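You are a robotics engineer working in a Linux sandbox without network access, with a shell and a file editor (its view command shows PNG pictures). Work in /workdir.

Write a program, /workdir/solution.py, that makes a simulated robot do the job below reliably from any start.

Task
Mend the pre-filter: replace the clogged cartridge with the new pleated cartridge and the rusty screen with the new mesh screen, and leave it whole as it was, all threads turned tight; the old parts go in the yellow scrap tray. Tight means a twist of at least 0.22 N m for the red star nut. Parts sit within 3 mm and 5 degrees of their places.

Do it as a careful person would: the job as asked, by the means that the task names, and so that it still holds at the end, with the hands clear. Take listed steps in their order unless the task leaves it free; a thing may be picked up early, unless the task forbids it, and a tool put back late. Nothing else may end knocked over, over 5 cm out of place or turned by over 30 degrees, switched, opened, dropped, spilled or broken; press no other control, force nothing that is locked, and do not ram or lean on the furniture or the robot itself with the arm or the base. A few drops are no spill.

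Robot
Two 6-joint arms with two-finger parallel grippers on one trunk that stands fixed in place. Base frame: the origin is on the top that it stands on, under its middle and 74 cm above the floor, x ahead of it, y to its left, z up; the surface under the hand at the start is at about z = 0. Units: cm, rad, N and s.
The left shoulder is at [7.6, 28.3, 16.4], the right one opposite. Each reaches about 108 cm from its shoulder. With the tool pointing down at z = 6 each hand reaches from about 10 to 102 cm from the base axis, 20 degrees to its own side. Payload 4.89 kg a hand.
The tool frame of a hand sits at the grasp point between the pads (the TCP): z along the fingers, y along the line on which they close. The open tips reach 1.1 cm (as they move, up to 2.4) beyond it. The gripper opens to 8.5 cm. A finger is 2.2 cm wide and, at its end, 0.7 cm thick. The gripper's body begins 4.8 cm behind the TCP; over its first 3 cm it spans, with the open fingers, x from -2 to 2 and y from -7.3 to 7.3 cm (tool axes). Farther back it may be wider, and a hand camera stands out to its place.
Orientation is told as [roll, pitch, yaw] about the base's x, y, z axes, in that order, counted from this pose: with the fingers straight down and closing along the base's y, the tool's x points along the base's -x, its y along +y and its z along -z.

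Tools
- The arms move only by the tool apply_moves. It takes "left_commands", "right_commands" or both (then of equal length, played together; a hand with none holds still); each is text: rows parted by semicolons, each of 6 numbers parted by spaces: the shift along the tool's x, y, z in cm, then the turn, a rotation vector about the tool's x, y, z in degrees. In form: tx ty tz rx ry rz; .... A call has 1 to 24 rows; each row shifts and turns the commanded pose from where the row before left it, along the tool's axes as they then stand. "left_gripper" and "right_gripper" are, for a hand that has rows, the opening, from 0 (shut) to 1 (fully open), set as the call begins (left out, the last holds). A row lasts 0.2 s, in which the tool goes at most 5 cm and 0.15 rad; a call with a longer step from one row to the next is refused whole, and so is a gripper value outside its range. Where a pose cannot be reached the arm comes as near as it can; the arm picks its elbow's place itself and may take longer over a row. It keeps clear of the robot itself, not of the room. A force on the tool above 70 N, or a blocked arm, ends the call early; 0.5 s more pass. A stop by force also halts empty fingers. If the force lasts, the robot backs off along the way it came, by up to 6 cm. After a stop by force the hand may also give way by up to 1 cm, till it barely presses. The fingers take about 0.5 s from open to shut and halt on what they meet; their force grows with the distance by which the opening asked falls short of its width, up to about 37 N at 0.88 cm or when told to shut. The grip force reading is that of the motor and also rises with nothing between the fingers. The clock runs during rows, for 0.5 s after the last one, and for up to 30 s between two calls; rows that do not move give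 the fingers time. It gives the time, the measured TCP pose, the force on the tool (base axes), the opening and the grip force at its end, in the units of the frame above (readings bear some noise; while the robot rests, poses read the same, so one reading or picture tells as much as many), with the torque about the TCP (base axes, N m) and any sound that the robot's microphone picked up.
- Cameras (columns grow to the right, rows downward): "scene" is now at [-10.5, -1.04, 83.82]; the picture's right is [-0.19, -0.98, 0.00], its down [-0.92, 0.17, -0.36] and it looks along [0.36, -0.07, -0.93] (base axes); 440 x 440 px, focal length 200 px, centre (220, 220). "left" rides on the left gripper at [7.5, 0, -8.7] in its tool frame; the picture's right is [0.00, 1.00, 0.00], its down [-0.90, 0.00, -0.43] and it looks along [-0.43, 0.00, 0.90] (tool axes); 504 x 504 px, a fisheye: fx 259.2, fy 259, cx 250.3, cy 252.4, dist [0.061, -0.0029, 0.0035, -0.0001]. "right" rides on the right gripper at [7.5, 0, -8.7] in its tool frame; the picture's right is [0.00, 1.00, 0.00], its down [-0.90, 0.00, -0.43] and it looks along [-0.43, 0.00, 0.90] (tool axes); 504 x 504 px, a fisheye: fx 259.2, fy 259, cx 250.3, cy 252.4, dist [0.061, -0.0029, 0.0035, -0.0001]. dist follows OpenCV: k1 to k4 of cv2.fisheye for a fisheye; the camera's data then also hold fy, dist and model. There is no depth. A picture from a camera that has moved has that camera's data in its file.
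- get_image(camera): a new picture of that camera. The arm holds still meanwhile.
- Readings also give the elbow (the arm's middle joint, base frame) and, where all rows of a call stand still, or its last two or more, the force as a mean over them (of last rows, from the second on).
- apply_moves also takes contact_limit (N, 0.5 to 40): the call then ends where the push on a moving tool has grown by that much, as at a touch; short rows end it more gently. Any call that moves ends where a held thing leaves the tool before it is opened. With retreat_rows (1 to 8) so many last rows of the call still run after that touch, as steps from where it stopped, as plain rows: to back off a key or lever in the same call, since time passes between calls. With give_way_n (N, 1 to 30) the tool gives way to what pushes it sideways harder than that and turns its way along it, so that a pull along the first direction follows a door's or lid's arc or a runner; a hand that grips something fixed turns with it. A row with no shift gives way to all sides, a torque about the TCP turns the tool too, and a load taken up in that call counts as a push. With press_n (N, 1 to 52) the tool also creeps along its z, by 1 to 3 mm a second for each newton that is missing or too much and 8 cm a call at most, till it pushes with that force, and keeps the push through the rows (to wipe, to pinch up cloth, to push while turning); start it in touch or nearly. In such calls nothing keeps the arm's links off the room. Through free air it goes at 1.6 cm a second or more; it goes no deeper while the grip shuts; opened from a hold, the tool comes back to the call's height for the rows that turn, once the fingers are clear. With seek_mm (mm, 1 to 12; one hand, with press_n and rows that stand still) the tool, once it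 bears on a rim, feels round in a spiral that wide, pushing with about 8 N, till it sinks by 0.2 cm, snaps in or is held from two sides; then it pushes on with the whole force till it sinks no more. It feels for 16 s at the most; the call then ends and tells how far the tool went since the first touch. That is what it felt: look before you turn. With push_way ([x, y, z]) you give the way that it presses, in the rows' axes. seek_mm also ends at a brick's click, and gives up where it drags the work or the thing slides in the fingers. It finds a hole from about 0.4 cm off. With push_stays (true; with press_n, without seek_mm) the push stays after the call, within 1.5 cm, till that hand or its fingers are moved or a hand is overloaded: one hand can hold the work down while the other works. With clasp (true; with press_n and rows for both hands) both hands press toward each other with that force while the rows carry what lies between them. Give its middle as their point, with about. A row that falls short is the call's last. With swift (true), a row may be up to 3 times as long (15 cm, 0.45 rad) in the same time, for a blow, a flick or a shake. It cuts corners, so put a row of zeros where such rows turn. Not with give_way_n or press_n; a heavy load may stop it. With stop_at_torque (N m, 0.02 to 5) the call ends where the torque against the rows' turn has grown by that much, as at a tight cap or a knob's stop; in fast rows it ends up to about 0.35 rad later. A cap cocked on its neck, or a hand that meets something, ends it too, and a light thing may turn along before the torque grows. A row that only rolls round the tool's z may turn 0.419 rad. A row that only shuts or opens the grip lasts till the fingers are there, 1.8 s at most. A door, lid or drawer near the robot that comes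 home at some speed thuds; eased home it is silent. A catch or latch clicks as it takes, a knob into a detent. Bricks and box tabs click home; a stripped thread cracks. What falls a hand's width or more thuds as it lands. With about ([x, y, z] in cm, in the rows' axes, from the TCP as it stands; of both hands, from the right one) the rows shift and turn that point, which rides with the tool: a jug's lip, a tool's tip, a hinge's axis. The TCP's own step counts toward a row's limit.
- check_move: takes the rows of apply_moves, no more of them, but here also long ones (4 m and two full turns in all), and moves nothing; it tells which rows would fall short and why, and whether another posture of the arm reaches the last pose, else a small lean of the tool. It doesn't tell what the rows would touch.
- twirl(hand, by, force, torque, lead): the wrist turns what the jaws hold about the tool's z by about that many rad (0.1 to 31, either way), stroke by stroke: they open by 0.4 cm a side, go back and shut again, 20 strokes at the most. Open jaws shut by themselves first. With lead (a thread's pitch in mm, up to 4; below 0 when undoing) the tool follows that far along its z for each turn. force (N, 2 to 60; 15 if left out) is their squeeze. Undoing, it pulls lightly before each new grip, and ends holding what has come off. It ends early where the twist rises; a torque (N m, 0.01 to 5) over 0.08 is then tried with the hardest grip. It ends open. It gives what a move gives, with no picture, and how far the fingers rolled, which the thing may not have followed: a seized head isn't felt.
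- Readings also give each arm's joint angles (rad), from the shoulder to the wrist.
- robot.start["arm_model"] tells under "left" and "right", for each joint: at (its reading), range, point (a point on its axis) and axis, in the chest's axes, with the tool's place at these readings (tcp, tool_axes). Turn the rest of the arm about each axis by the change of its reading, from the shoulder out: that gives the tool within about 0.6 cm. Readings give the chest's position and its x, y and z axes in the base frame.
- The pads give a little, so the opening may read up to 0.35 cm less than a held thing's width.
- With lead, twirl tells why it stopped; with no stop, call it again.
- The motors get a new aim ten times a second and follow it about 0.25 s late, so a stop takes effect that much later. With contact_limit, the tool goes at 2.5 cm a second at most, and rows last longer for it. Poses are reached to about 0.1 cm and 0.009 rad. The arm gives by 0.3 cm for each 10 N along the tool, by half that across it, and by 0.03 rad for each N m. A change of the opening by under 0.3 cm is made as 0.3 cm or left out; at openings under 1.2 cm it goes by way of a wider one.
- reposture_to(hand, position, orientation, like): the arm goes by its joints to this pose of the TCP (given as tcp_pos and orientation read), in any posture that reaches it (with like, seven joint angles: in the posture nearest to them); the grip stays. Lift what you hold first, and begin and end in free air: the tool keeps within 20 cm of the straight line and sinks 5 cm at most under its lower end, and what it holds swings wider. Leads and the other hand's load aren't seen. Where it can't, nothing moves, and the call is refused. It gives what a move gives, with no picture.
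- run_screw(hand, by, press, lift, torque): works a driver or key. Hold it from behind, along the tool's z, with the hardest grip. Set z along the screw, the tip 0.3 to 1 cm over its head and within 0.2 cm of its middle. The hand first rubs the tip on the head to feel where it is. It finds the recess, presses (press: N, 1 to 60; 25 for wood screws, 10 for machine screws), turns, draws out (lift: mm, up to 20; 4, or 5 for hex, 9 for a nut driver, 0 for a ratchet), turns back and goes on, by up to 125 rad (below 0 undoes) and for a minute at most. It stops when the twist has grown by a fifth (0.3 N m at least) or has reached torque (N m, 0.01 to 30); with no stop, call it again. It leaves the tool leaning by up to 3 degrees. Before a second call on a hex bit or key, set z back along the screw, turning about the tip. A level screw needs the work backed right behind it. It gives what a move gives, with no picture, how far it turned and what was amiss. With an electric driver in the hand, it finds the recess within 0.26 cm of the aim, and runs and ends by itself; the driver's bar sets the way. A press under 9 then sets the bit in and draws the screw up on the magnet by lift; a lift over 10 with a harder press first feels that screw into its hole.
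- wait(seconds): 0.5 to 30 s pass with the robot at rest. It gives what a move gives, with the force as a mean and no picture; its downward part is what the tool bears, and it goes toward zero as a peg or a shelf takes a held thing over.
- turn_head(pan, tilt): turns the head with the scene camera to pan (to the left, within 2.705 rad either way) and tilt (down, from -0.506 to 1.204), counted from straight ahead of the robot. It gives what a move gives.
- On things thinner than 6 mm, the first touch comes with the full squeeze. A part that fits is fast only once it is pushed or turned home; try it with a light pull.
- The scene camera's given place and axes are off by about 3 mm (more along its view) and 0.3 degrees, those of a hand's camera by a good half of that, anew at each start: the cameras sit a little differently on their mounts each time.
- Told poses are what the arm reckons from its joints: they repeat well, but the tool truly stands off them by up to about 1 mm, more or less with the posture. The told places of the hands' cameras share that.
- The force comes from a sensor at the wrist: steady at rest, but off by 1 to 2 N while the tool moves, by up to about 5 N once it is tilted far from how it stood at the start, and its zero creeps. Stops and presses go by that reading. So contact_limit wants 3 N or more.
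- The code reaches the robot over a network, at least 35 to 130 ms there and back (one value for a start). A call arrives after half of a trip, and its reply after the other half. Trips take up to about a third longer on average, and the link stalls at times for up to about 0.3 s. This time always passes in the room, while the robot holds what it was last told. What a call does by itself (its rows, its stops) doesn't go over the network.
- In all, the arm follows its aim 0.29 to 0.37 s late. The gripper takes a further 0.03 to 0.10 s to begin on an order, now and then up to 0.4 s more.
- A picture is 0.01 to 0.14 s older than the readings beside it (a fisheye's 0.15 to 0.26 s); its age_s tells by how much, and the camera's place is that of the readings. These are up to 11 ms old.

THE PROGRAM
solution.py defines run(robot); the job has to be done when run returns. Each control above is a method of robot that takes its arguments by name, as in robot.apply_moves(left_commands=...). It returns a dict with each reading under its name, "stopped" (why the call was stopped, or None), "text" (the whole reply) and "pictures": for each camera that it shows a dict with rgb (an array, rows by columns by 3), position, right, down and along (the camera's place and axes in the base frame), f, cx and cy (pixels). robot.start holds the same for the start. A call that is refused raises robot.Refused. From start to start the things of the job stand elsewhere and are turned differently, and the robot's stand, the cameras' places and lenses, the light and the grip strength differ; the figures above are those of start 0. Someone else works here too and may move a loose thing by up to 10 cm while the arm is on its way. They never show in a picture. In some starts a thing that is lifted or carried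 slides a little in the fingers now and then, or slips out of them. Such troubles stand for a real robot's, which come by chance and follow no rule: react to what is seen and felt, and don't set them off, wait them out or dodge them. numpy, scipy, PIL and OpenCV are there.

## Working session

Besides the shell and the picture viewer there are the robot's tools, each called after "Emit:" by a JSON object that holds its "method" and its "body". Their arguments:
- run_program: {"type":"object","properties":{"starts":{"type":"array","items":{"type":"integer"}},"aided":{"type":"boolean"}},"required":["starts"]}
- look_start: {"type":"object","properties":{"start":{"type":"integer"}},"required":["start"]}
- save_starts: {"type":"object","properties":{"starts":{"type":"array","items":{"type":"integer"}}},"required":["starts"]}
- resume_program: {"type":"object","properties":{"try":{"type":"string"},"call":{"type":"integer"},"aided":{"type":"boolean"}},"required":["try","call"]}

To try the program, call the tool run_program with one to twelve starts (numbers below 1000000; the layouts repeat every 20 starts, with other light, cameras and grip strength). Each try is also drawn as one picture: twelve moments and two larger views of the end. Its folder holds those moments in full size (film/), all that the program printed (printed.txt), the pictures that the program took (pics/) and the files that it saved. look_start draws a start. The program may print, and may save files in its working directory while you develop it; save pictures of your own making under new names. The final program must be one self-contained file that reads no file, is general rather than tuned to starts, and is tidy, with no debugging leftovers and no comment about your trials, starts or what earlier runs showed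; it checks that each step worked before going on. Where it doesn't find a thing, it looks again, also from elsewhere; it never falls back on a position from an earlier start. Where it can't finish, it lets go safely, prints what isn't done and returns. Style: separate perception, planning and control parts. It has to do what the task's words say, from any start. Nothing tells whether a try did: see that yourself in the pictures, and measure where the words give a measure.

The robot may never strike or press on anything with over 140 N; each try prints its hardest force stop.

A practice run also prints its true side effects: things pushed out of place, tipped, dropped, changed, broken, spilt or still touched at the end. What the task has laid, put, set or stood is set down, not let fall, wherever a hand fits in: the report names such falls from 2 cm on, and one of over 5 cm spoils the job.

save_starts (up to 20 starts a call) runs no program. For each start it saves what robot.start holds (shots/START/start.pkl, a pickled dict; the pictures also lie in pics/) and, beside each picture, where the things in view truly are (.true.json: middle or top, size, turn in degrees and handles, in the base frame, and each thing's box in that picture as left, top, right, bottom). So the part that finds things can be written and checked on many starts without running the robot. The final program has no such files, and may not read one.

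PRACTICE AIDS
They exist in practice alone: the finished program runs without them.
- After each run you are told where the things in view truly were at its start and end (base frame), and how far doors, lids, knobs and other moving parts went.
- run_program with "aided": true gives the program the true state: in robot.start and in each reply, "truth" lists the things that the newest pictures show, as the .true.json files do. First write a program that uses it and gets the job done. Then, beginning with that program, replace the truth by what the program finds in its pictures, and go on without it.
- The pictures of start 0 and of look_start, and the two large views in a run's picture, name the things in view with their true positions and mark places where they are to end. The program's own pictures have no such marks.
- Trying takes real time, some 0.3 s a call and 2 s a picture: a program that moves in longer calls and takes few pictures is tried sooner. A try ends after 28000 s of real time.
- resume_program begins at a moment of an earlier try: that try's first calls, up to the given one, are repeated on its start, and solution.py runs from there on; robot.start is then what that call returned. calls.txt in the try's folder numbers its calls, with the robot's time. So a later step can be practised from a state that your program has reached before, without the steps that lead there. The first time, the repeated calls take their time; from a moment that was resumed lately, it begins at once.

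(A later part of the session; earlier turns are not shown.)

View /workdir/v/a.png

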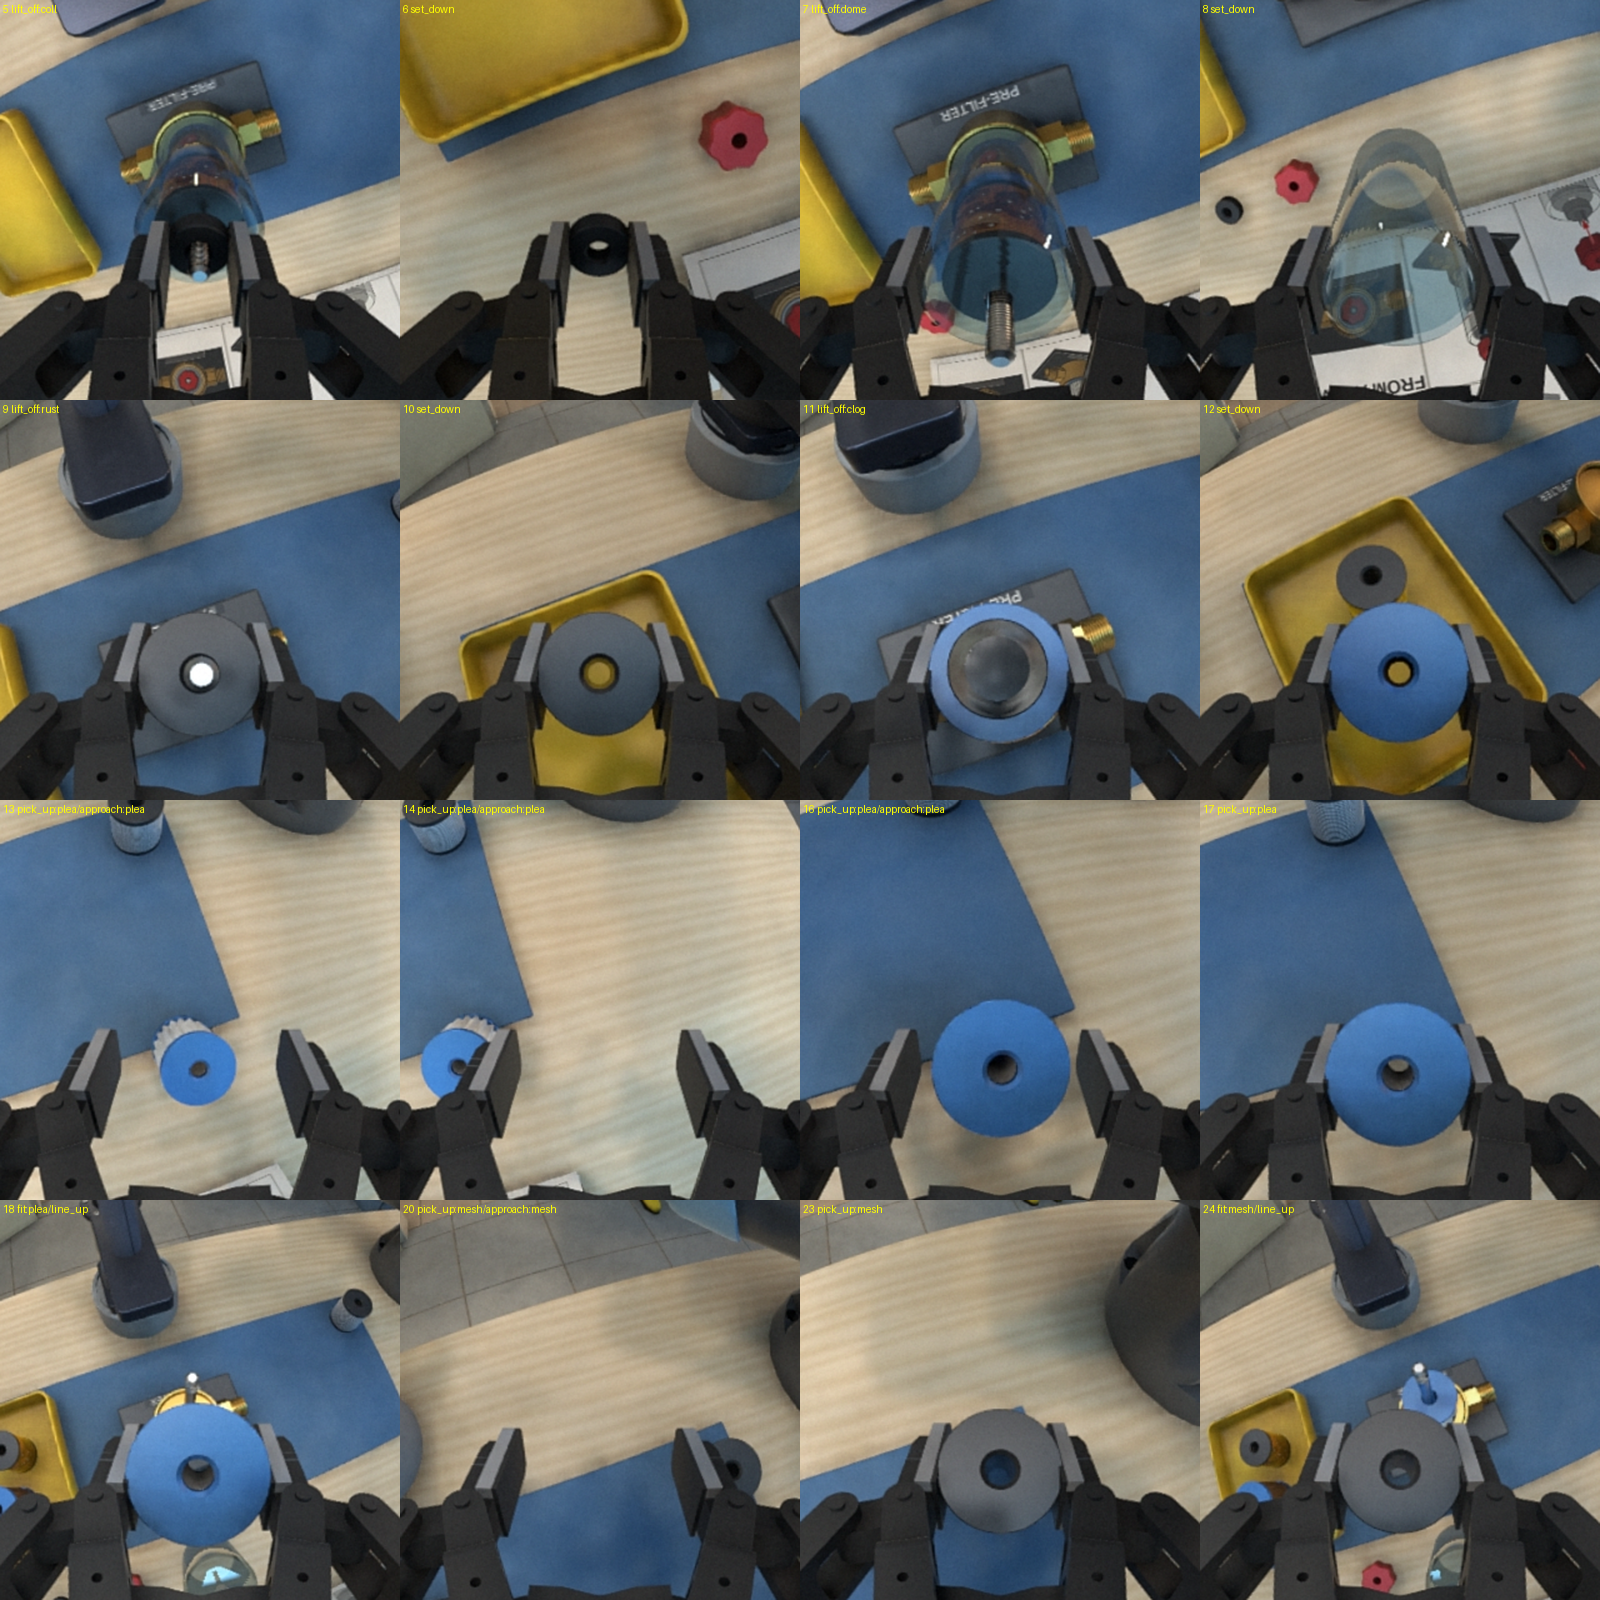

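```bash
cd /workdir; wc -l src/*.py dev/*.py dev/*.sh; cat src/a_model.py src/b_perception.py
```

```text
  108 src/a_model.py
  252 src/b_perception.py
  243 src/c_planning.py
   95 src/d_control.py
  350 src/e_job.py
   39 dev/col.py
   18 dev/e1.py
   22 dev/e2.py
   26 dev/e3.py
    9 dev/e4.py
   24 dev/e5.py
  104 dev/e6.py
   25 dev/e7.py
   50 dev/lib0.py
   57 dev/lib1.py
   14 dev/mont.py
   12 dev/sm.py
   19 dev/tp1.py
   13 dev/tp2.py
   20 dev/tp3.py
   16 dev/tp4.py
   20 dev/tq1.py
   69 dev/trace.py
    4 dev/build.sh
    3 dev/lg.sh
 1612 total
"""Mend the pre-filter: take it apart, scrap the old cartridge and screen, fit the new ones, close it.

The left arm does the work and the right one is folded away. The file has four parts: perception
(outline models fitted to the pictures), planning (arm geometry, clearance, free spots), control
(guarded moves of the hand) and the job itself. Lengths are in cm, angles in degrees unless named rad.
"""
from dataclasses import dataclass

import cv2
import numpy as np
from scipy.ndimage import map_coordinates
from scipy.optimize import least_squares, minimize
from scipy.spatial.transform import Rotation

UP = np.array([0.0, 0.0, 1.0])


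class Trouble(Exception):
    """A step cannot be carried through."""


class NoWay(Trouble):
    """No clear route leads to the goal."""


class Slipped(Trouble):
    """The held part has left the fingers."""


@dataclass(frozen=True)
class Part:
    """A round part that sits on the tie rod, and the way it is held."""
    name: str
    colour: str     # of its top face
    radius: float
    height: float
    bore: float     # radius of its hole
    seat: float     # height of its top over the table when it is fitted
    lean: float     # of the hand that holds it; the rod must pass the palm
    depth: float    # of the grip point under its top


NUT = Part('star nut', 'red', 1.8, 1.8, 0.45, 18.1, 0, -0.85)
COLLAR = Part('collar', 'black', 1.3, 1.0, 0.5, 16.3, 0, -1.6)
DOME = Part('dome', 'clear', 2.8, 10.7, 0.5, 15.3, 0, 1.0)
OLD_SCREEN = Part('rusty screen', 'grey', 2.0, 4.5, 0.6, 14.6, 40, 1.3)
NEW_SCREEN = Part('mesh screen', 'grey', 2.0, 4.5, 0.6, 14.6, 40, 1.3)
OLD_CARTRIDGE = Part('clogged cartridge', 'blue', 2.2, 5.5, 0.55, 10.1, 40, 1.6)
NEW_CARTRIDGE = Part('pleated cartridge', 'blue', 2.2, 5.5, 0.55, 10.1, 40, 1.6)

ROD_TOP, ROD_TIP_RADIUS, THREAD_PITCH = 17.7, 0.27, 0.125
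HEAD_RADIUS, HEAD_TOP = 7.5, 5.5
BOARD_HALF, BOARD_TOP = (10.0, 27.0), 0.6
TRAY_HALF, TRAY_FLOOR, TRAY_RIM = (8.5, 6.5), 1.0, 3.6
LEAFLET_HALF, LEAFLET_HEIGHT = (7.65, 21.0), 26.5


@dataclass
class Place:
    """Where a part is: the middle of its top face and its axis, foot to top."""
    top: np.ndarray
    axis: np.ndarray


@dataclass
class Rect:
    """A rectangle on the table."""
    centre: np.ndarray
    yaw: float
    half: tuple

    def axes(self):
        c, s = np.cos(np.radians(self.yaw)), np.sin(np.radians(self.yaw))
        return np.array([[c, s], [-s, c]])

    def local(self, points):
        return (points[..., :2] - self.centre) @ self.axes().T

    def outside(self, points):
        """Distance from the rectangle's edge, below zero inside it."""
        return box_distance(np.abs(self.local(points)) - self.half)


def box_distance(excess):
    return np.linalg.norm(np.maximum(excess, 0), axis=-1) + np.minimum(excess.max(axis=-1), 0)


def unit(vectors):
    return vectors / (np.linalg.norm(vectors, axis=-1, keepdims=True) + 1e-12)


def at_height(point, z):
    return np.array([point[0], point[1], z], float)


def tilt_of(axis):
    return np.degrees(np.arccos(np.clip(axis[2], -1, 1)))


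def grid(*ranges):
    return np.stack(np.meshgrid(*ranges, indexing='ij'), -1).reshape(-1, len(ranges))


def around(value, reach, step):
    count = int(np.ceil(reach / step))
    return value + step * np.arange(-count, count + 1)


# ------------------------------------------------------------------------------------------ perception

SURE = 0.4      # least outline match of a part that counts as found


class View:
    """A picture with its camera. `mount` corrects the camera's told place, in the camera's own axes."""

    def __init__(self, picture, mount=(0, 0, 0)):
        self.picture = picture
        self.log = np.log(picture['rgb'].astype(np.float32) + 15)
        self.axes = unit(np.array([picture[key] for key in ('right', 'down', 'along')], float))
        self.eye = np.array(picture['position'], float) + mount @ self.axes
        self.slopes = {}

    def project(self, points):
        picture = self.picture
        local = (points - self.eye) @ self.axes.T
        off_axis = np.hypot(local[..., 0], local[..., 1]) + 1e-9
        angle = np.arctan2(off_axis, local[..., 2])
        if picture.get('model') == 'fisheye':
            spread = angle * np.polyval([*picture['dist'][::-1], 1], angle ** 2)
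        else:
            spread = np.tan(np.minimum(angle, 1.5))
        focal = np.array([picture['f'], picture.get('fy', picture['f'])])
        return local[..., :2] * (spread / off_axis)[..., None] * focal + [picture['cx'], picture['cy']]

    def pixel_size(self, point):
        return np.linalg.norm(point - self.eye) / self.picture['f']

    def sample(self, image, pixels):
        return map_coordinates(image, [pixels[..., 1], pixels[..., 0]], order=1, cval=0)

    def mask(self, colour):
        """Where the picture has this colour, judged by channel ratios so that shade matters little."""
        red, green, blue = np.moveaxis(cv2.GaussianBlur(self.log, (0, 0), 0.8), -1, 0)
        neutral = (np.abs(blue - red - 0.1) < 0.3) & (np.abs(red - green) < 0.2)
        return {'red': (red - green > 0.35) & (blue - green > -0.3),
                'yellow': (green - blue > 0.4) & (red - green < 0.35),
                'blue': (blue - red > 0.3) & (blue - green > 0.12),
                'grey': neutral & (green < 5.0),
                'black': neutral & (green < 4.6),
                'white': 4 * cv2.morphologyEx(blue - np.abs(red - blue), cv2.MORPH_CLOSE, np.ones((7, 7))),
                'clear': green > 3.8}[colour].astype(np.float32)

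    def edge_strength(self, points, tangents, blur):
        """How clearly (0 to 1) the picture has an edge at each point that runs along its tangent."""
        if blur not in self.slopes:
            smooth = cv2.GaussianBlur(self.log, (0, 0), blur)
            shade = smooth.mean(-1, keepdims=True)
            down, right = np.gradient(np.dstack([shade, 1.5 * (smooth - shade)]), axis=(0, 1))
            gain = 2 * np.pi * (blur ** 2 + 1)
            self.slopes[blur] = [gain * (a * b).sum(-1) for a, b in ((right, right), (right, down), (down, down))]
        pixels = self.project(points)
        u, v = np.moveaxis(unit(self.project(points + 0.01 * tangents) - pixels), -1, 0)
        xx, xy, yy = (self.sample(slope, pixels) for slope in self.slopes[blur])
        across = np.sqrt(np.maximum(xx * v * v - 2 * xy * u * v + yy * u * u, 0))
        along = np.sqrt(np.maximum(xx * u * u + 2 * xy * u * v + yy * v * v, 0))
        excess = np.maximum(across - 1.5 * along, 0)
        return excess / (excess + 0.15)


def ring(axis, count):
    """Outward and tangent directions round an axis."""
    first = unit(np.cross(axis, [0.0, 1.0, 0.0] if abs(axis[1]) < 0.9 else [1.0, 0.0, 0.0]))
    angles = np.arange(count)[:, None] * 2 * np.pi / count
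    outward = np.cos(angles) * first + np.sin(angles) * np.cross(axis, first)
    return outward, np.cross(axis, outward)


def outline(part, tops, axis, eye):
    """The edges that a part shows to the eye, for several places of it: (points, tangents, weights) each."""
    tops = tops[:, None]
    outward, tangent = ring(axis, 36)
    rim = tops + part.radius * outward
    foot = rim - part.height * axis
    facing = ((eye - rim) * outward).sum(-1) > 0
    top_seen = (eye - tops) @ axis > 0
    foot_seen = (eye - tops) @ axis < -part.height
    dim = part.colour in ('black', 'clear')
    edges = [(tops + part.bore * outward[::2], tangent[::2], top_seen * (0.2 if dim else 1.0))]
    if part.colour == 'red':
        return edges
    edges += [(rim, tangent, np.where(top_seen, np.where(facing & dim, 0.0, 1.0), facing)),
              (foot, tangent, (facing | foot_seen) * (1.0 if dim else 0.4))]
    level = (eye - tops) - ((eye - tops) @ axis)[..., None] * axis
    cosine = np.minimum(part.radius / (np.linalg.norm(level, axis=-1, keepdims=True) + 1e-9), 1)
    drops = np.linspace(0.1, 0.9, 6)[:, None] * part.height * axis
    for side in (-1, 1):
        flank = cosine * unit(level) + side * np.sqrt(1 - cosine ** 2) * np.cross(axis, unit(level))
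        length = part.height * np.linalg.norm(np.cross(unit(eye - tops), axis), axis=-1) / part.radius
        edges.append((tops + part.radius * flank - drops, axis, (cosine[..., 0] < 0.9) * np.minimum(length, 2) / 2))
    return edges


def match(view, part, tops, axis, blur):
    """How well (0 to 1) the part's outline lies on edges of the picture, for each of the places."""
    edges = outline(part, tops, axis, view.eye)
    points, tangents, weights = (np.concatenate(column, axis=1) for column in zip(*(
        (p, np.broadcast_to(t, p.shape), np.broadcast_to(w, p.shape[:2])) for p, t, w in edges)))
    return (view.edge_strength(points, tangents, blur) * weights).sum(1) / (weights.sum(1) + 1e-9)


def colour_share(view, part, tops, axis):
    """The share of the top face that has the part's colour, for each of the places."""
    face = tops[:, None] + (0.4 * part.bore + 0.55 * part.radius) * ring(axis, 10)[0]
    return view.sample(view.mask(part.colour), view.project(face)).mean(1)


def refine(views, part, place, height_doubt=0.0, tilt_doubt=0.0):
    """Fit the part's place to the pictures; its height and tilt are free by about their doubts."""
    sideways = ring(place.axis, 4)[0][:2]
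    pixel = min(view.pixel_size(place.top) for view in views)
    free = np.array([True, True, height_doubt > 0, tilt_doubt > 0, tilt_doubt > 0])
    scale = np.array([pixel, pixel, 3 * pixel, 0.04, 0.04])
    doubt = np.array([np.inf, np.inf, height_doubt, np.radians(tilt_doubt), np.radians(tilt_doubt)])[free]
    sight = unit(np.mean([view.eye for view in views], axis=0) - place.top)

    def placed(values):
        change = np.zeros(5)
        change[free] = values * scale[free]
        top = place.top + at_height(change, 0) + change[2] * sight / sight[2]
        return Place(top, unit(place.axis + change[3:] @ sideways))

    def fit(values, blur):
        trial = placed(values)
        return np.mean([match(view, part, trial.top[None], trial.axis, blur)[0] for view in views])

    values = np.zeros(free.sum())
    for blur in (2.5, 1.0):
        simplex = values + np.vstack([0 * values, 0.7 * blur * np.eye(len(values))])
        values = minimize(lambda v: 0.004 * np.sum((v * scale[free] / doubt) ** 2) - fit(v, blur), values,
                          method='Nelder-Mead', options=dict(initial_simplex=simplex, xatol=0.03, fatol=1e-3)).x
    return placed(values), fit(values, 1.0)


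def candidates(view, part, tops, axis, count):
    """The best few distinct places among the given ones."""
    share = colour_share(view, part, tops, axis)
    tops, share = tops[share > 0.55], share[share > 0.55]
    if not len(tops):
        return []
    scores = share * np.concatenate([match(view, part, tops[i:i + 4000], axis, 2.5) for i in range(0, len(tops), 4000)])
    best = []
    while len(best) < count and scores.max() > 0:
        best.append(Place(tops[scores.argmax()], axis))
        scores[np.linalg.norm(tops - best[-1].top, axis=1) < part.radius] = 0
    return best


def find_upright(view, part, near, reach, support):
    """The part standing within `reach` of a point, or None. `support` gives the height that it stands at."""
    step = max(2 * view.pixel_size(near), reach / 70)
    spots = grid(around(near[0], reach, step), around(near[1], reach, step))
    spots = spots[np.linalg.norm(spots - near[:2], axis=1) < reach + step]
    heights = support(spots, part)
    tops = np.column_stack([spots, heights + part.height])[np.isfinite(heights)]
    fits = [refine([view], part, guess, 0.3 * bool(part.lean), 8 * bool(part.lean))
            for guess in candidates(view, part, tops, UP, 3)]
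    place, score = max(fits, key=lambda fit: fit[1], default=(None, 0))
    return place if score > SURE else None


def find_held(view, part, expected):
    """The part in the fingers, which may have slid down or swung since it was last seen, or None."""
    swing_axis = view.axes[0]
    swings = np.arange(-10, 10.5, 1.0) if part.lean else [0]
    tops = expected.top - np.arange(-0.3, 1.6, 0.1)[:, None] * UP
    top = tops[match(view, part, tops, expected.axis, 1.5).argmax()]
    if part is NUT:
        return Place(top, expected.axis)
    place, _ = refine([view], part, Place(top, expected.axis), 0.5)
    axes = [Rotation.from_rotvec(np.radians(swing) * swing_axis).apply(place.axis) for swing in swings]
    axis = max(axes, key=lambda axis: match(view, part, place.top[None], axis, 1.0)[0])
    place, score = refine([view], part, Place(place.top, axis), 0.5, 10 * bool(part.lean))
    return place if score > SURE else None


def find_rod_tip(view, near, reach):
    """The rod's flat tip, a bright disc in a darker ring, or None."""
    outward = ring(UP, 16)[0]
    shade = cv2.GaussianBlur(view.log.mean(-1), (0, 0), 0.7)
    tip, contrast = at_height(near, ROD_TOP), 0
    for span, step in ((reach, 0.08), (0.2, 0.02)):
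        tips = grid(around(tip[0], span, step), around(tip[1], span, step), [ROD_TOP])
        inner, outer = (view.sample(shade, view.project(tips[:, None] + factor * ROD_TIP_RADIUS * outward))
                        for factor in (0.7, 1.4))
        scores = np.sort(inner - outer, axis=1)[:, :12].mean(1)
        contrast = scores.max()
        tip = tips[scores >= contrast - 0.1 * abs(contrast)].mean(0) if step < 0.05 else tips[scores.argmax()]
    return tip[:2] if contrast > 0.15 else None


def calibrate(sightings):
    """The rod's axis and the hand camera's offset, from the nut's top as it was found in several views."""
    def misses(values):
        top, mount = at_height(values, NUT.seat), values[2:]
        aside = [np.cross(top - view.eye - mount @ view.axes, unit(seen - view.eye)) for view, seen in sightings]
        return np.concatenate([np.ravel(aside) / 0.02, mount / 0.17])

    values = least_squares(misses, np.r_[sightings[0][1][:2], 0, 0, 0]).x
    return values[:2], values[2:]


def find_rectangle(views, colours, half, face, middles, yaws):
    """Find a rectangular face of one colour: (Rect, score from 0 to 1).

    `face` holds its middle and its two half sides, in the axes of the Rect that it stands on.
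    """
    middle, first, second = np.array(face, float)
    steps = np.linspace(-0.9, 0.9, 7)[:, None]
    masks = [sum(view.mask(colour) for colour in colours) for view in views]

    def border(margin):
        return middle + np.vstack([sign * (out + margin * unit(out)) + steps * along
                                   for out, along in ((first, second), (second, first)) for sign in (-1, 1)])

    def shown(poses, points):
        cos, sin = np.cos(np.radians(poses[:, 2:])), np.sin(np.radians(poses[:, 2:]))
        x, y, z = points.T
        placed = np.stack([poses[:, :1] + cos * x - sin * y, poses[:, 1:2] + sin * x + cos * y, z + 0 * cos], -1)
        return np.array([view.sample(mask, view.project(placed)) for view, mask in zip(views, masks)])

    poses = np.array([(*xy, yaw) for xy in middles for yaw in yaws])
    for margin, step, turn in ((1.5, 0.5, 2.0), (0.7, 0.15, 0.6), (0.5, 0.1, 0.3)):
        scores = np.clip(shown(poses, border(-margin)) - shown(poses, border(margin)), -1, 1).mean((0, 2))
        x, y, yaw = poses[scores > scores.max() - 0.005].mean(0) if margin < 1 else poses[scores.argmax()]
        poses = grid(around(x, 4 * step, step), around(y, 4 * step, step), around(yaw, 4 * turn, turn))
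    return Rect(np.array([x, y]), yaw, half), scores.max()


def level_face(half, z):
    return (0, 0, z), (half[0], 0, 0), (0, half[1], 0)


WORK_AREA = grid(np.arange(5, 62, 1.5), np.arange(-40, 41, 1.5))


def find_board(views):
    return find_rectangle(views, ('blue', 'yellow'), BOARD_HALF, level_face(BOARD_HALF, BOARD_TOP), WORK_AREA, range(-90, 90, 6))


def find_tray(views, middles=WORK_AREA):
    return find_rectangle(views, ('yellow',), TRAY_HALF, level_face(TRAY_HALF, TRAY_RIM), middles, range(-90, 90, 10))


def find_leaflet(views):
    depth, width = LEAFLET_HALF
    face = ((0, 0, LEAFLET_HEIGHT / 2), (depth, 0, LEAFLET_HEIGHT / 2), (0, width, 0))
    return find_rectangle(views, ('white',), LEAFLET_HALF, face, WORK_AREA, range(-60, 61, 5))
```

```bash
cd /workdir; cat src/c_planning.py src/d_control.py
```

```text
# -------------------------------------------------------------------------------------------- planning

DOWN = np.diag([-1.0, 1.0, -1.0])       # the tool's axes with the fingers straight down
CRUISE = 25.0                           # height of the TCP between places
FULL_OPENING = 8.5


def turn_about_z(degrees):
    return Rotation.from_euler('z', degrees, degrees=True)


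@dataclass
class Pose:
    """A pose of the TCP. The heading is not wrapped, so it also tells how far the wrist is wound."""
    position: np.ndarray
    heading: float
    swing: np.ndarray       # rotation vector (rad) away from straight down, in the heading's axes

    @classmethod
    def of(cls, position, rotation, near_heading):
        across = (turn_about_z(-near_heading) * rotation).apply([0, 1, 0])
        heading = near_heading + np.degrees(np.arctan2(-across[0], across[1]))
        return cls(np.array(position, float), heading, (turn_about_z(-heading) * rotation).as_rotvec())

    @classmethod
    def leaning(cls, position, heading, lean=0.0):
        return cls(np.array(position, float), heading, np.radians([0.0, lean, 0.0]))

    def rotation(self):
        return turn_about_z(self.heading) * Rotation.from_rotvec(self.swing)

    def axes(self):
        return self.rotation().as_matrix() @ DOWN

    def shifted(self, shift):
        return Pose(self.position + shift, self.heading, self.swing)

    def raised_to(self, z):
        return self.shifted(UP * max(z - self.position[2], 0))

    def toward(self, other, share):
        return Pose(*(a + share * (b - a) for a, b in zip(vars(self).values(), vars(other).values())))

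    def to_tool(self, place):
        return Place((place.top - self.position) @ self.axes(), place.axis @ self.axes())

    def to_base(self, place):
        return Place(self.position + self.axes() @ place.top, self.axes() @ place.axis)


def usual_hold(part):
    """The part's place in the tool's axes when it is gripped as intended."""
    pose = Pose.leaning([0, 0, 0], 0, part.lean)
    grip_point = pose.axes()[:, 2] * (0.24 if part.lean else 0)
    return pose.to_tool(Place(grip_point + part.depth * UP, UP))


def pose_for(hold, place, heading):
    """The pose at this heading that puts a part, held like that, at this place."""
    lean = np.degrees(np.arctan2(hold.axis[0], -hold.axis[2]))
    plain = Pose.leaning([0, 0, 0], heading, lean)
    axis = plain.to_base(hold).axis
    righting = Rotation.from_rotvec(unit(np.cross(axis, place.axis)) * np.arccos(np.clip(axis @ place.axis, -1, 1)))
    pose = Pose.of([0, 0, 0], righting * plain.rotation(), heading)
    return pose.shifted(place.top - pose.to_base(hold).top)


def interpolate(start, waypoints, step, turn_step=0.13):
    """Poses from the start through the waypoints, at most `step` cm and `turn_step` rad apart."""
    poses = []
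    for goal in waypoints:
        angle = np.hypot(np.radians(goal.heading - start.heading), np.linalg.norm(goal.swing - start.swing))
        count = max(1, int(np.ceil(max(np.linalg.norm(goal.position - start.position) / step, angle / turn_step))))
        poses += [start.toward(goal, (i + 1) / count) for i in range(count)]
        start = goal
    return poses


def hand_spheres(opening):
    """Spheres (x, y, z, radius) in the tool's axes that cover the fingers, the gripper and its camera."""
    tip = np.sqrt(5.71 ** 2 - (opening / 2 - 0.49) ** 2) - 3.25
    finger = [(x, opening / 2 + 0.45, tip - back, 0.65) for x in (-0.55, 0.55) for back in (0.55, 1.5, 2.5, 3.5)]
    finger += [(0, opening / 2 + 1.4, tip - 4.0, 1.4), (0, opening / 2 + 1.9, tip - 5.5, 1.5),
               (0, 2.5, -6.2, 1.9), (0, 5.0, -6.8, 1.9), (0, 5.0, -8.8, 1.9)]
    body = [(0, 0, -10, 3.9), (0, 0, -13, 3.9), (4.5, 0, -12, 2.5), (7.5, 0, -10.5, 2.6)]
    return np.vstack([finger, np.array(finger) * [1, -1, 1, 1], body])


def part_spheres(part, place):
    drops = np.linspace(0, part.height, 4)[:, None]
    return np.column_stack([place.top - drops * place.axis, np.full(4, part.radius)])


class Arm:
    """The left arm's links for a pose of its tool, with the elbow up."""
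    SHOULDER_OFFSET, ELBOW_OFFSET, WRIST_OFFSET, WRIST_LENGTH, TOOL_LENGTH = 13.8, 13.1, 12.7, 10.0, 24.2
    UPPER_ARM, FOREARM = 42.5, 39.2

    def __init__(self, start):
        self.base = np.array(start['arm_model']['left']['point'][0]) + start['chest position']

    def spheres(self, pose):
        """Spheres (x, y, z, radius) along the links, or None where the pose is out of reach."""
        pointing = pose.axes()[:, 2]
        wrist = pose.position - self.TOOL_LENGTH * pointing
        x, y, _ = wrist - self.base
        sine = (self.SHOULDER_OFFSET - self.ELBOW_OFFSET + self.WRIST_OFFSET) / np.hypot(x, y)
        if sine > 0.95:
            return None
        azimuth = np.arctan2(y, x) + np.arcsin(sine)
        hinge = np.array([-np.sin(azimuth), np.cos(azimuth), 0])
        middle = wrist - self.WRIST_LENGTH * unit(np.cross(pointing, hinge))
        forearm_end = middle + self.WRIST_OFFSET * hinge
        shoulder = self.base - (self.SHOULDER_OFFSET - self.ELBOW_OFFSET) * hinge
        span = np.linalg.norm(forearm_end - shoulder)
        way = (forearm_end - shoulder) / span
        along = (span ** 2 + self.UPPER_ARM ** 2 - self.FOREARM ** 2) / (2 * span)
        if along > self.UPPER_ARM:
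            return None
        elbow = shoulder + along * way + np.sqrt(self.UPPER_ARM ** 2 - along ** 2) * np.cross(way, hinge)
        beside = -self.ELBOW_OFFSET * hinge
        links = [(shoulder + beside, elbow + beside, 6.5), (elbow, forearm_end, 5.0),
                 (forearm_end + 2 * hinge, middle, 5.0), (middle + 0.2 * (middle - wrist), wrist, 5.0),
                 (wrist - 2 * pointing, wrist + 10 * pointing, 5.0)]
        return np.vstack([np.linspace([*a, radius], [*b, radius], 2 + int(np.linalg.norm(a - b) / 3))
                          for a, b, radius in links])


def cylinder_distance(points, place, radius, height):
    offset = points - place.top
    axial = offset @ place.axis
    radial = np.linalg.norm(offset - axial[..., None] * place.axis, axis=-1)
    return box_distance(np.stack([radial - radius, np.abs(axial + height / 2) - height / 2], -1))


@dataclass
class World:
    """What is known of the things on the table."""
    board: Rect
    tray: Rect
    leaflet: Rect
    rod: np.ndarray     # where its axis meets the table
    fitted: list        # the parts on the rod, lowest first
    loose: dict         # the places of the parts that stand about

    def support(self, spots, part):
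        """The height that a loose part stands at on each spot; nan where it cannot be."""
        heights = np.where(self.board.outside(spots) < 0, BOARD_TOP, 0.0)
        in_tray = self.tray.outside(spots) < 0
        heights[in_tray] = TRAY_FLOOR if part in (OLD_SCREEN, OLD_CARTRIDGE) else np.nan
        taken = (self.leaflet.outside(spots) < 0) | (np.linalg.norm(spots - self.rod, axis=-1) < 4.5)
        for other, place in self.loose.items():
            if other is not part:
                taken |= np.linalg.norm(spots - place.top[:2], axis=-1) < other.radius
        return np.where(taken, np.nan, heights)

    def distance(self, points, skip=()):
        """How far the points are from the nearest thing, leaving out the skipped parts or the 'filter'."""
        z = points[..., 2]
        depth, width = self.leaflet.half
        across, along = np.moveaxis(self.leaflet.local(points), -1, 0)
        slope = unit(np.array([-LEAFLET_HEIGHT, 2 * depth]))
        distances = [box_distance(np.stack([(across + depth) * slope[0] + z * slope[1], np.abs(along) - width,
                                            z - LEAFLET_HEIGHT], -1)),
                     box_distance(np.stack([np.abs(self.tray.outside(points) + 0.2) - 0.3, z - TRAY_RIM], -1))]
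        if 'filter' not in skip:
            distances += [cylinder_distance(points, Place(at_height(self.rod, top), UP), radius, top)
                          for radius, top in ((HEAD_RADIUS, HEAD_TOP), (DOME.radius, NUT.seat))]
        distances += [cylinder_distance(points, place, part.radius, part.height)
                      for part, place in self.loose.items() if part not in skip]
        return np.min(distances, axis=0)

    def seat_of(self, part):
        return Place(at_height(self.rod, part.seat), UP)


class Planner:
    """Chooses headings, routes and free spots that keep the arm, the hand and its load clear of the things."""

    def __init__(self, arm, world):
        self.arm, self.world = arm, world

    def clearance(self, poses, opening, load=(), skip=()):
        """The least gap along the poses. `load` holds the spheres of a held part, in the tool's axes."""
        tool = np.vstack([hand_spheres(opening), *load])
        gaps = []
        for pose in poses:
            links = self.arm.spheres(pose)
            if links is None:
                return -np.inf
            gaps += [self.world.distance(pose.position + tool[:, :3] @ pose.axes().T, skip) - tool[:, 3],
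                     np.minimum(self.world.distance(links[:, :3]), links[:, 2]) - links[:, 3]]
        return np.concatenate(gaps).min()

    def approaches(self, hold, place, opening, skip, preferred):
        """Poses that put the hold at the place and can be come down to, the best first."""
        ranked = []
        for heading in range(-200, 121, 10):
            pose = pose_for(hold, place, heading)
            gap = self.clearance(interpolate(pose, [pose, pose.raised_to(CRUISE)], 2.5), opening, skip=skip)
            if gap > 0.2:
                ranked.append((abs(heading - preferred) / 60 - min(gap, 2.5), heading, pose))
        return [pose for *_, pose in sorted(ranked)]

    def routes(self, start, goal, opening, load, hang):
        """Clear ways up, across and down to the goal, the shortest first. `hang`: the load's depth under the TCP."""
        for extra in (0, 7):
            height = max(CRUISE, NUT.seat + 2 + hang) + extra
            up, over = start.raised_to(height), goal.raised_to(height)
            middle = up.toward(over, 0.5)
            outer = at_height([self.world.rod[0] + 11, 0.5 * middle.position[1]], middle.position[2])
            for across in ([over], [Pose(outer, middle.heading, 0.5 * middle.swing), over]):
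                if self.clearance(interpolate(up, across, 3.0), opening, load) > 0.3:
                    yield [up, *across, goal]

    def parking_spots(self, part):
        """Free spots on the bare table for a part, near the filter and away from the new parts."""
        world = self.world
        spots = grid(np.arange(10, 50, 1.0), np.arange(-35, 36, 1.0))
        room = np.minimum(world.distance(np.column_stack([spots, np.ones(len(spots))]), (part,)),
                          world.board.outside(spots) + 2.5) - part.radius
        wish = world.rod + (13.5, -3 if part is DOME else -12)
        costs = np.where(room > 3.2, np.linalg.norm((spots - wish) * (2, 1), axis=1) - 2 * np.minimum(room, 5), np.inf)
        return self.spread(spots, costs, 0.0, part)

    def tray_spots(self, part):
        """Free spots in the tray; the first part goes to the end near the robot, to leave room for the second."""
        tray = self.world.tray
        spots = tray.centre + grid(np.arange(-4, 4.5, 1.0), np.arange(-1, 1.5, 1.0)) @ tray.axes()
        room = self.world.distance(np.column_stack([spots, np.full(len(spots), 3.0)]), (part,)) - part.radius
        costs = np.where(room > 1.0, 0.1 * spots[:, 0] - np.minimum(room, 2.5), np.inf)
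        return self.spread(spots, costs, TRAY_FLOOR, part)

    @staticmethod
    def spread(spots, costs, floor, part):
        for _ in range(8):
            if not np.isfinite(costs.min()):
                return
            spot = spots[costs.argmin()]
            yield Place(at_height(spot, floor + part.height), UP)
            costs = np.where(np.linalg.norm(spots - spot, axis=1) < 2.5, np.inf, costs)


# --------------------------------------------------------------------------------------------- control

class Hand:
    """One arm: turns poses into rows, and keeps its readings and the pose that it is told to hold."""
    ROWS_PER_CALL = 24

    def __init__(self, robot, side):
        self.robot, self.side = robot, side
        model = robot.start['arm_model'][side]
        self.winding = np.zeros(7)
        self.winding[[0, 6]] = np.sign([model['axis'][0][2], -np.dot(model['axis'][6], model['tool_axes'][2])])
        self.held_width = None
        self.read(robot.start)
        self.aim = self.pose

    def read(self, reply):
        def reading(name):
            return np.array(reply[f'{self.side}_{name}'], float)

        self.joints, self.width = reading('joint angles'), float(reading('width'))
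        self.force, self.torque = reading('contact_force'), reading('torque')
        self.pose = Pose.of(reading('tcp_pos'), Rotation.from_euler('xyz', reading('orientation')),
                            np.degrees(self.winding @ self.joints))

    def rows(self, poses):
        rows = []
        for before, after in zip([self.aim, *poses], poses):
            axes = before.axes()
            turn = Rotation.from_matrix(axes.T @ after.axes()).as_rotvec(degrees=True)
            rows.append(' '.join(f'{value:.4f}' for value in (*(after.position - before.position) @ axes, *turn)))
        return {f'{self.side}_commands': ';'.join(rows)}

    def can_follow(self, waypoints):
        poses = interpolate(self.aim, waypoints, 8.0, 0.4)
        picks = np.unique(np.linspace(0, len(poses) - 1, self.ROWS_PER_CALL).round().astype(int))
        return 'fall short' not in self.robot.check_move(**self.rows([poses[i] for i in picks]))['text']

    def play(self, poses, opening=None, **options):
        """Run the poses as rows. Returns whether all of them ran; raises if the held part is lost."""
        if opening is not None:
            options[f'{self.side}_gripper'] = min(opening / FULL_OPENING, 1.0)
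        for first in range(0, len(poses), self.ROWS_PER_CALL):
            batch = poses[first:first + self.ROWS_PER_CALL]
            reply = self.robot.apply_moves(**self.rows(batch), **options)
            self.read(reply)
            astray = np.linalg.norm(self.pose.position - batch[-1].position) > 0.7
            self.aim = self.pose if reply['stopped'] or astray or 'press_n' in options else batch[-1]
            if self.held_width and self.width < self.held_width - 0.6:
                self.held_width = None
                raise Slipped('it slipped out of the fingers')
            if reply['stopped'] or astray:
                return False
        return True

    def move(self, *waypoints, step=4.5, opening=None):
        """Go through free air and come to rest, so that a picture may follow."""
        if not self.play(interpolate(self.aim, waypoints, step) + 2 * [waypoints[-1]], opening):
            raise Trouble('the arm did not get where it was sent')

    def trim(self, goal, tolerance=0.035):
        """Go to a near pose and take out what the joints' friction leaves of the way."""
        self.move(goal, step=2.5)
        for _ in range(3):
            if np.linalg.norm((self.pose.position - goal.position)[:2]) < tolerance:
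                return
            self.aim = self.pose
            self.move(goal)

    def feel(self, goal, limit=4.0, step=0.3):
        """Creep toward a pose. Returns whether something was touched on the way."""
        return not self.play(interpolate(self.aim, [goal], step), contact_limit=limit)

    def press(self, force, seek_mm):
        """Press straight down and feel round for the hole."""
        self.play(2 * [self.aim], press_n=force, seek_mm=seek_mm, push_way=list(-UP @ self.aim.axes()))

    def rest(self):
        self.read(self.robot.wait(seconds=0.5))

    def shut_on(self, part):
        """Shut the fingers. Returns whether they hold something as wide as the part."""
        self.play([self.aim], 0.0)
        if abs(self.width + 0.12 - 2 * part.radius) < 0.45:
            self.held_width = self.width
        return bool(self.held_width)

    def open(self, opening):
        self.held_width = None
        self.play([self.aim], opening)

    def middle_heading(self):
        """The heading at which the wrist is in the middle of its range, with the fingers down."""
        return np.degrees(self.winding[0] * self.joints[0])
```

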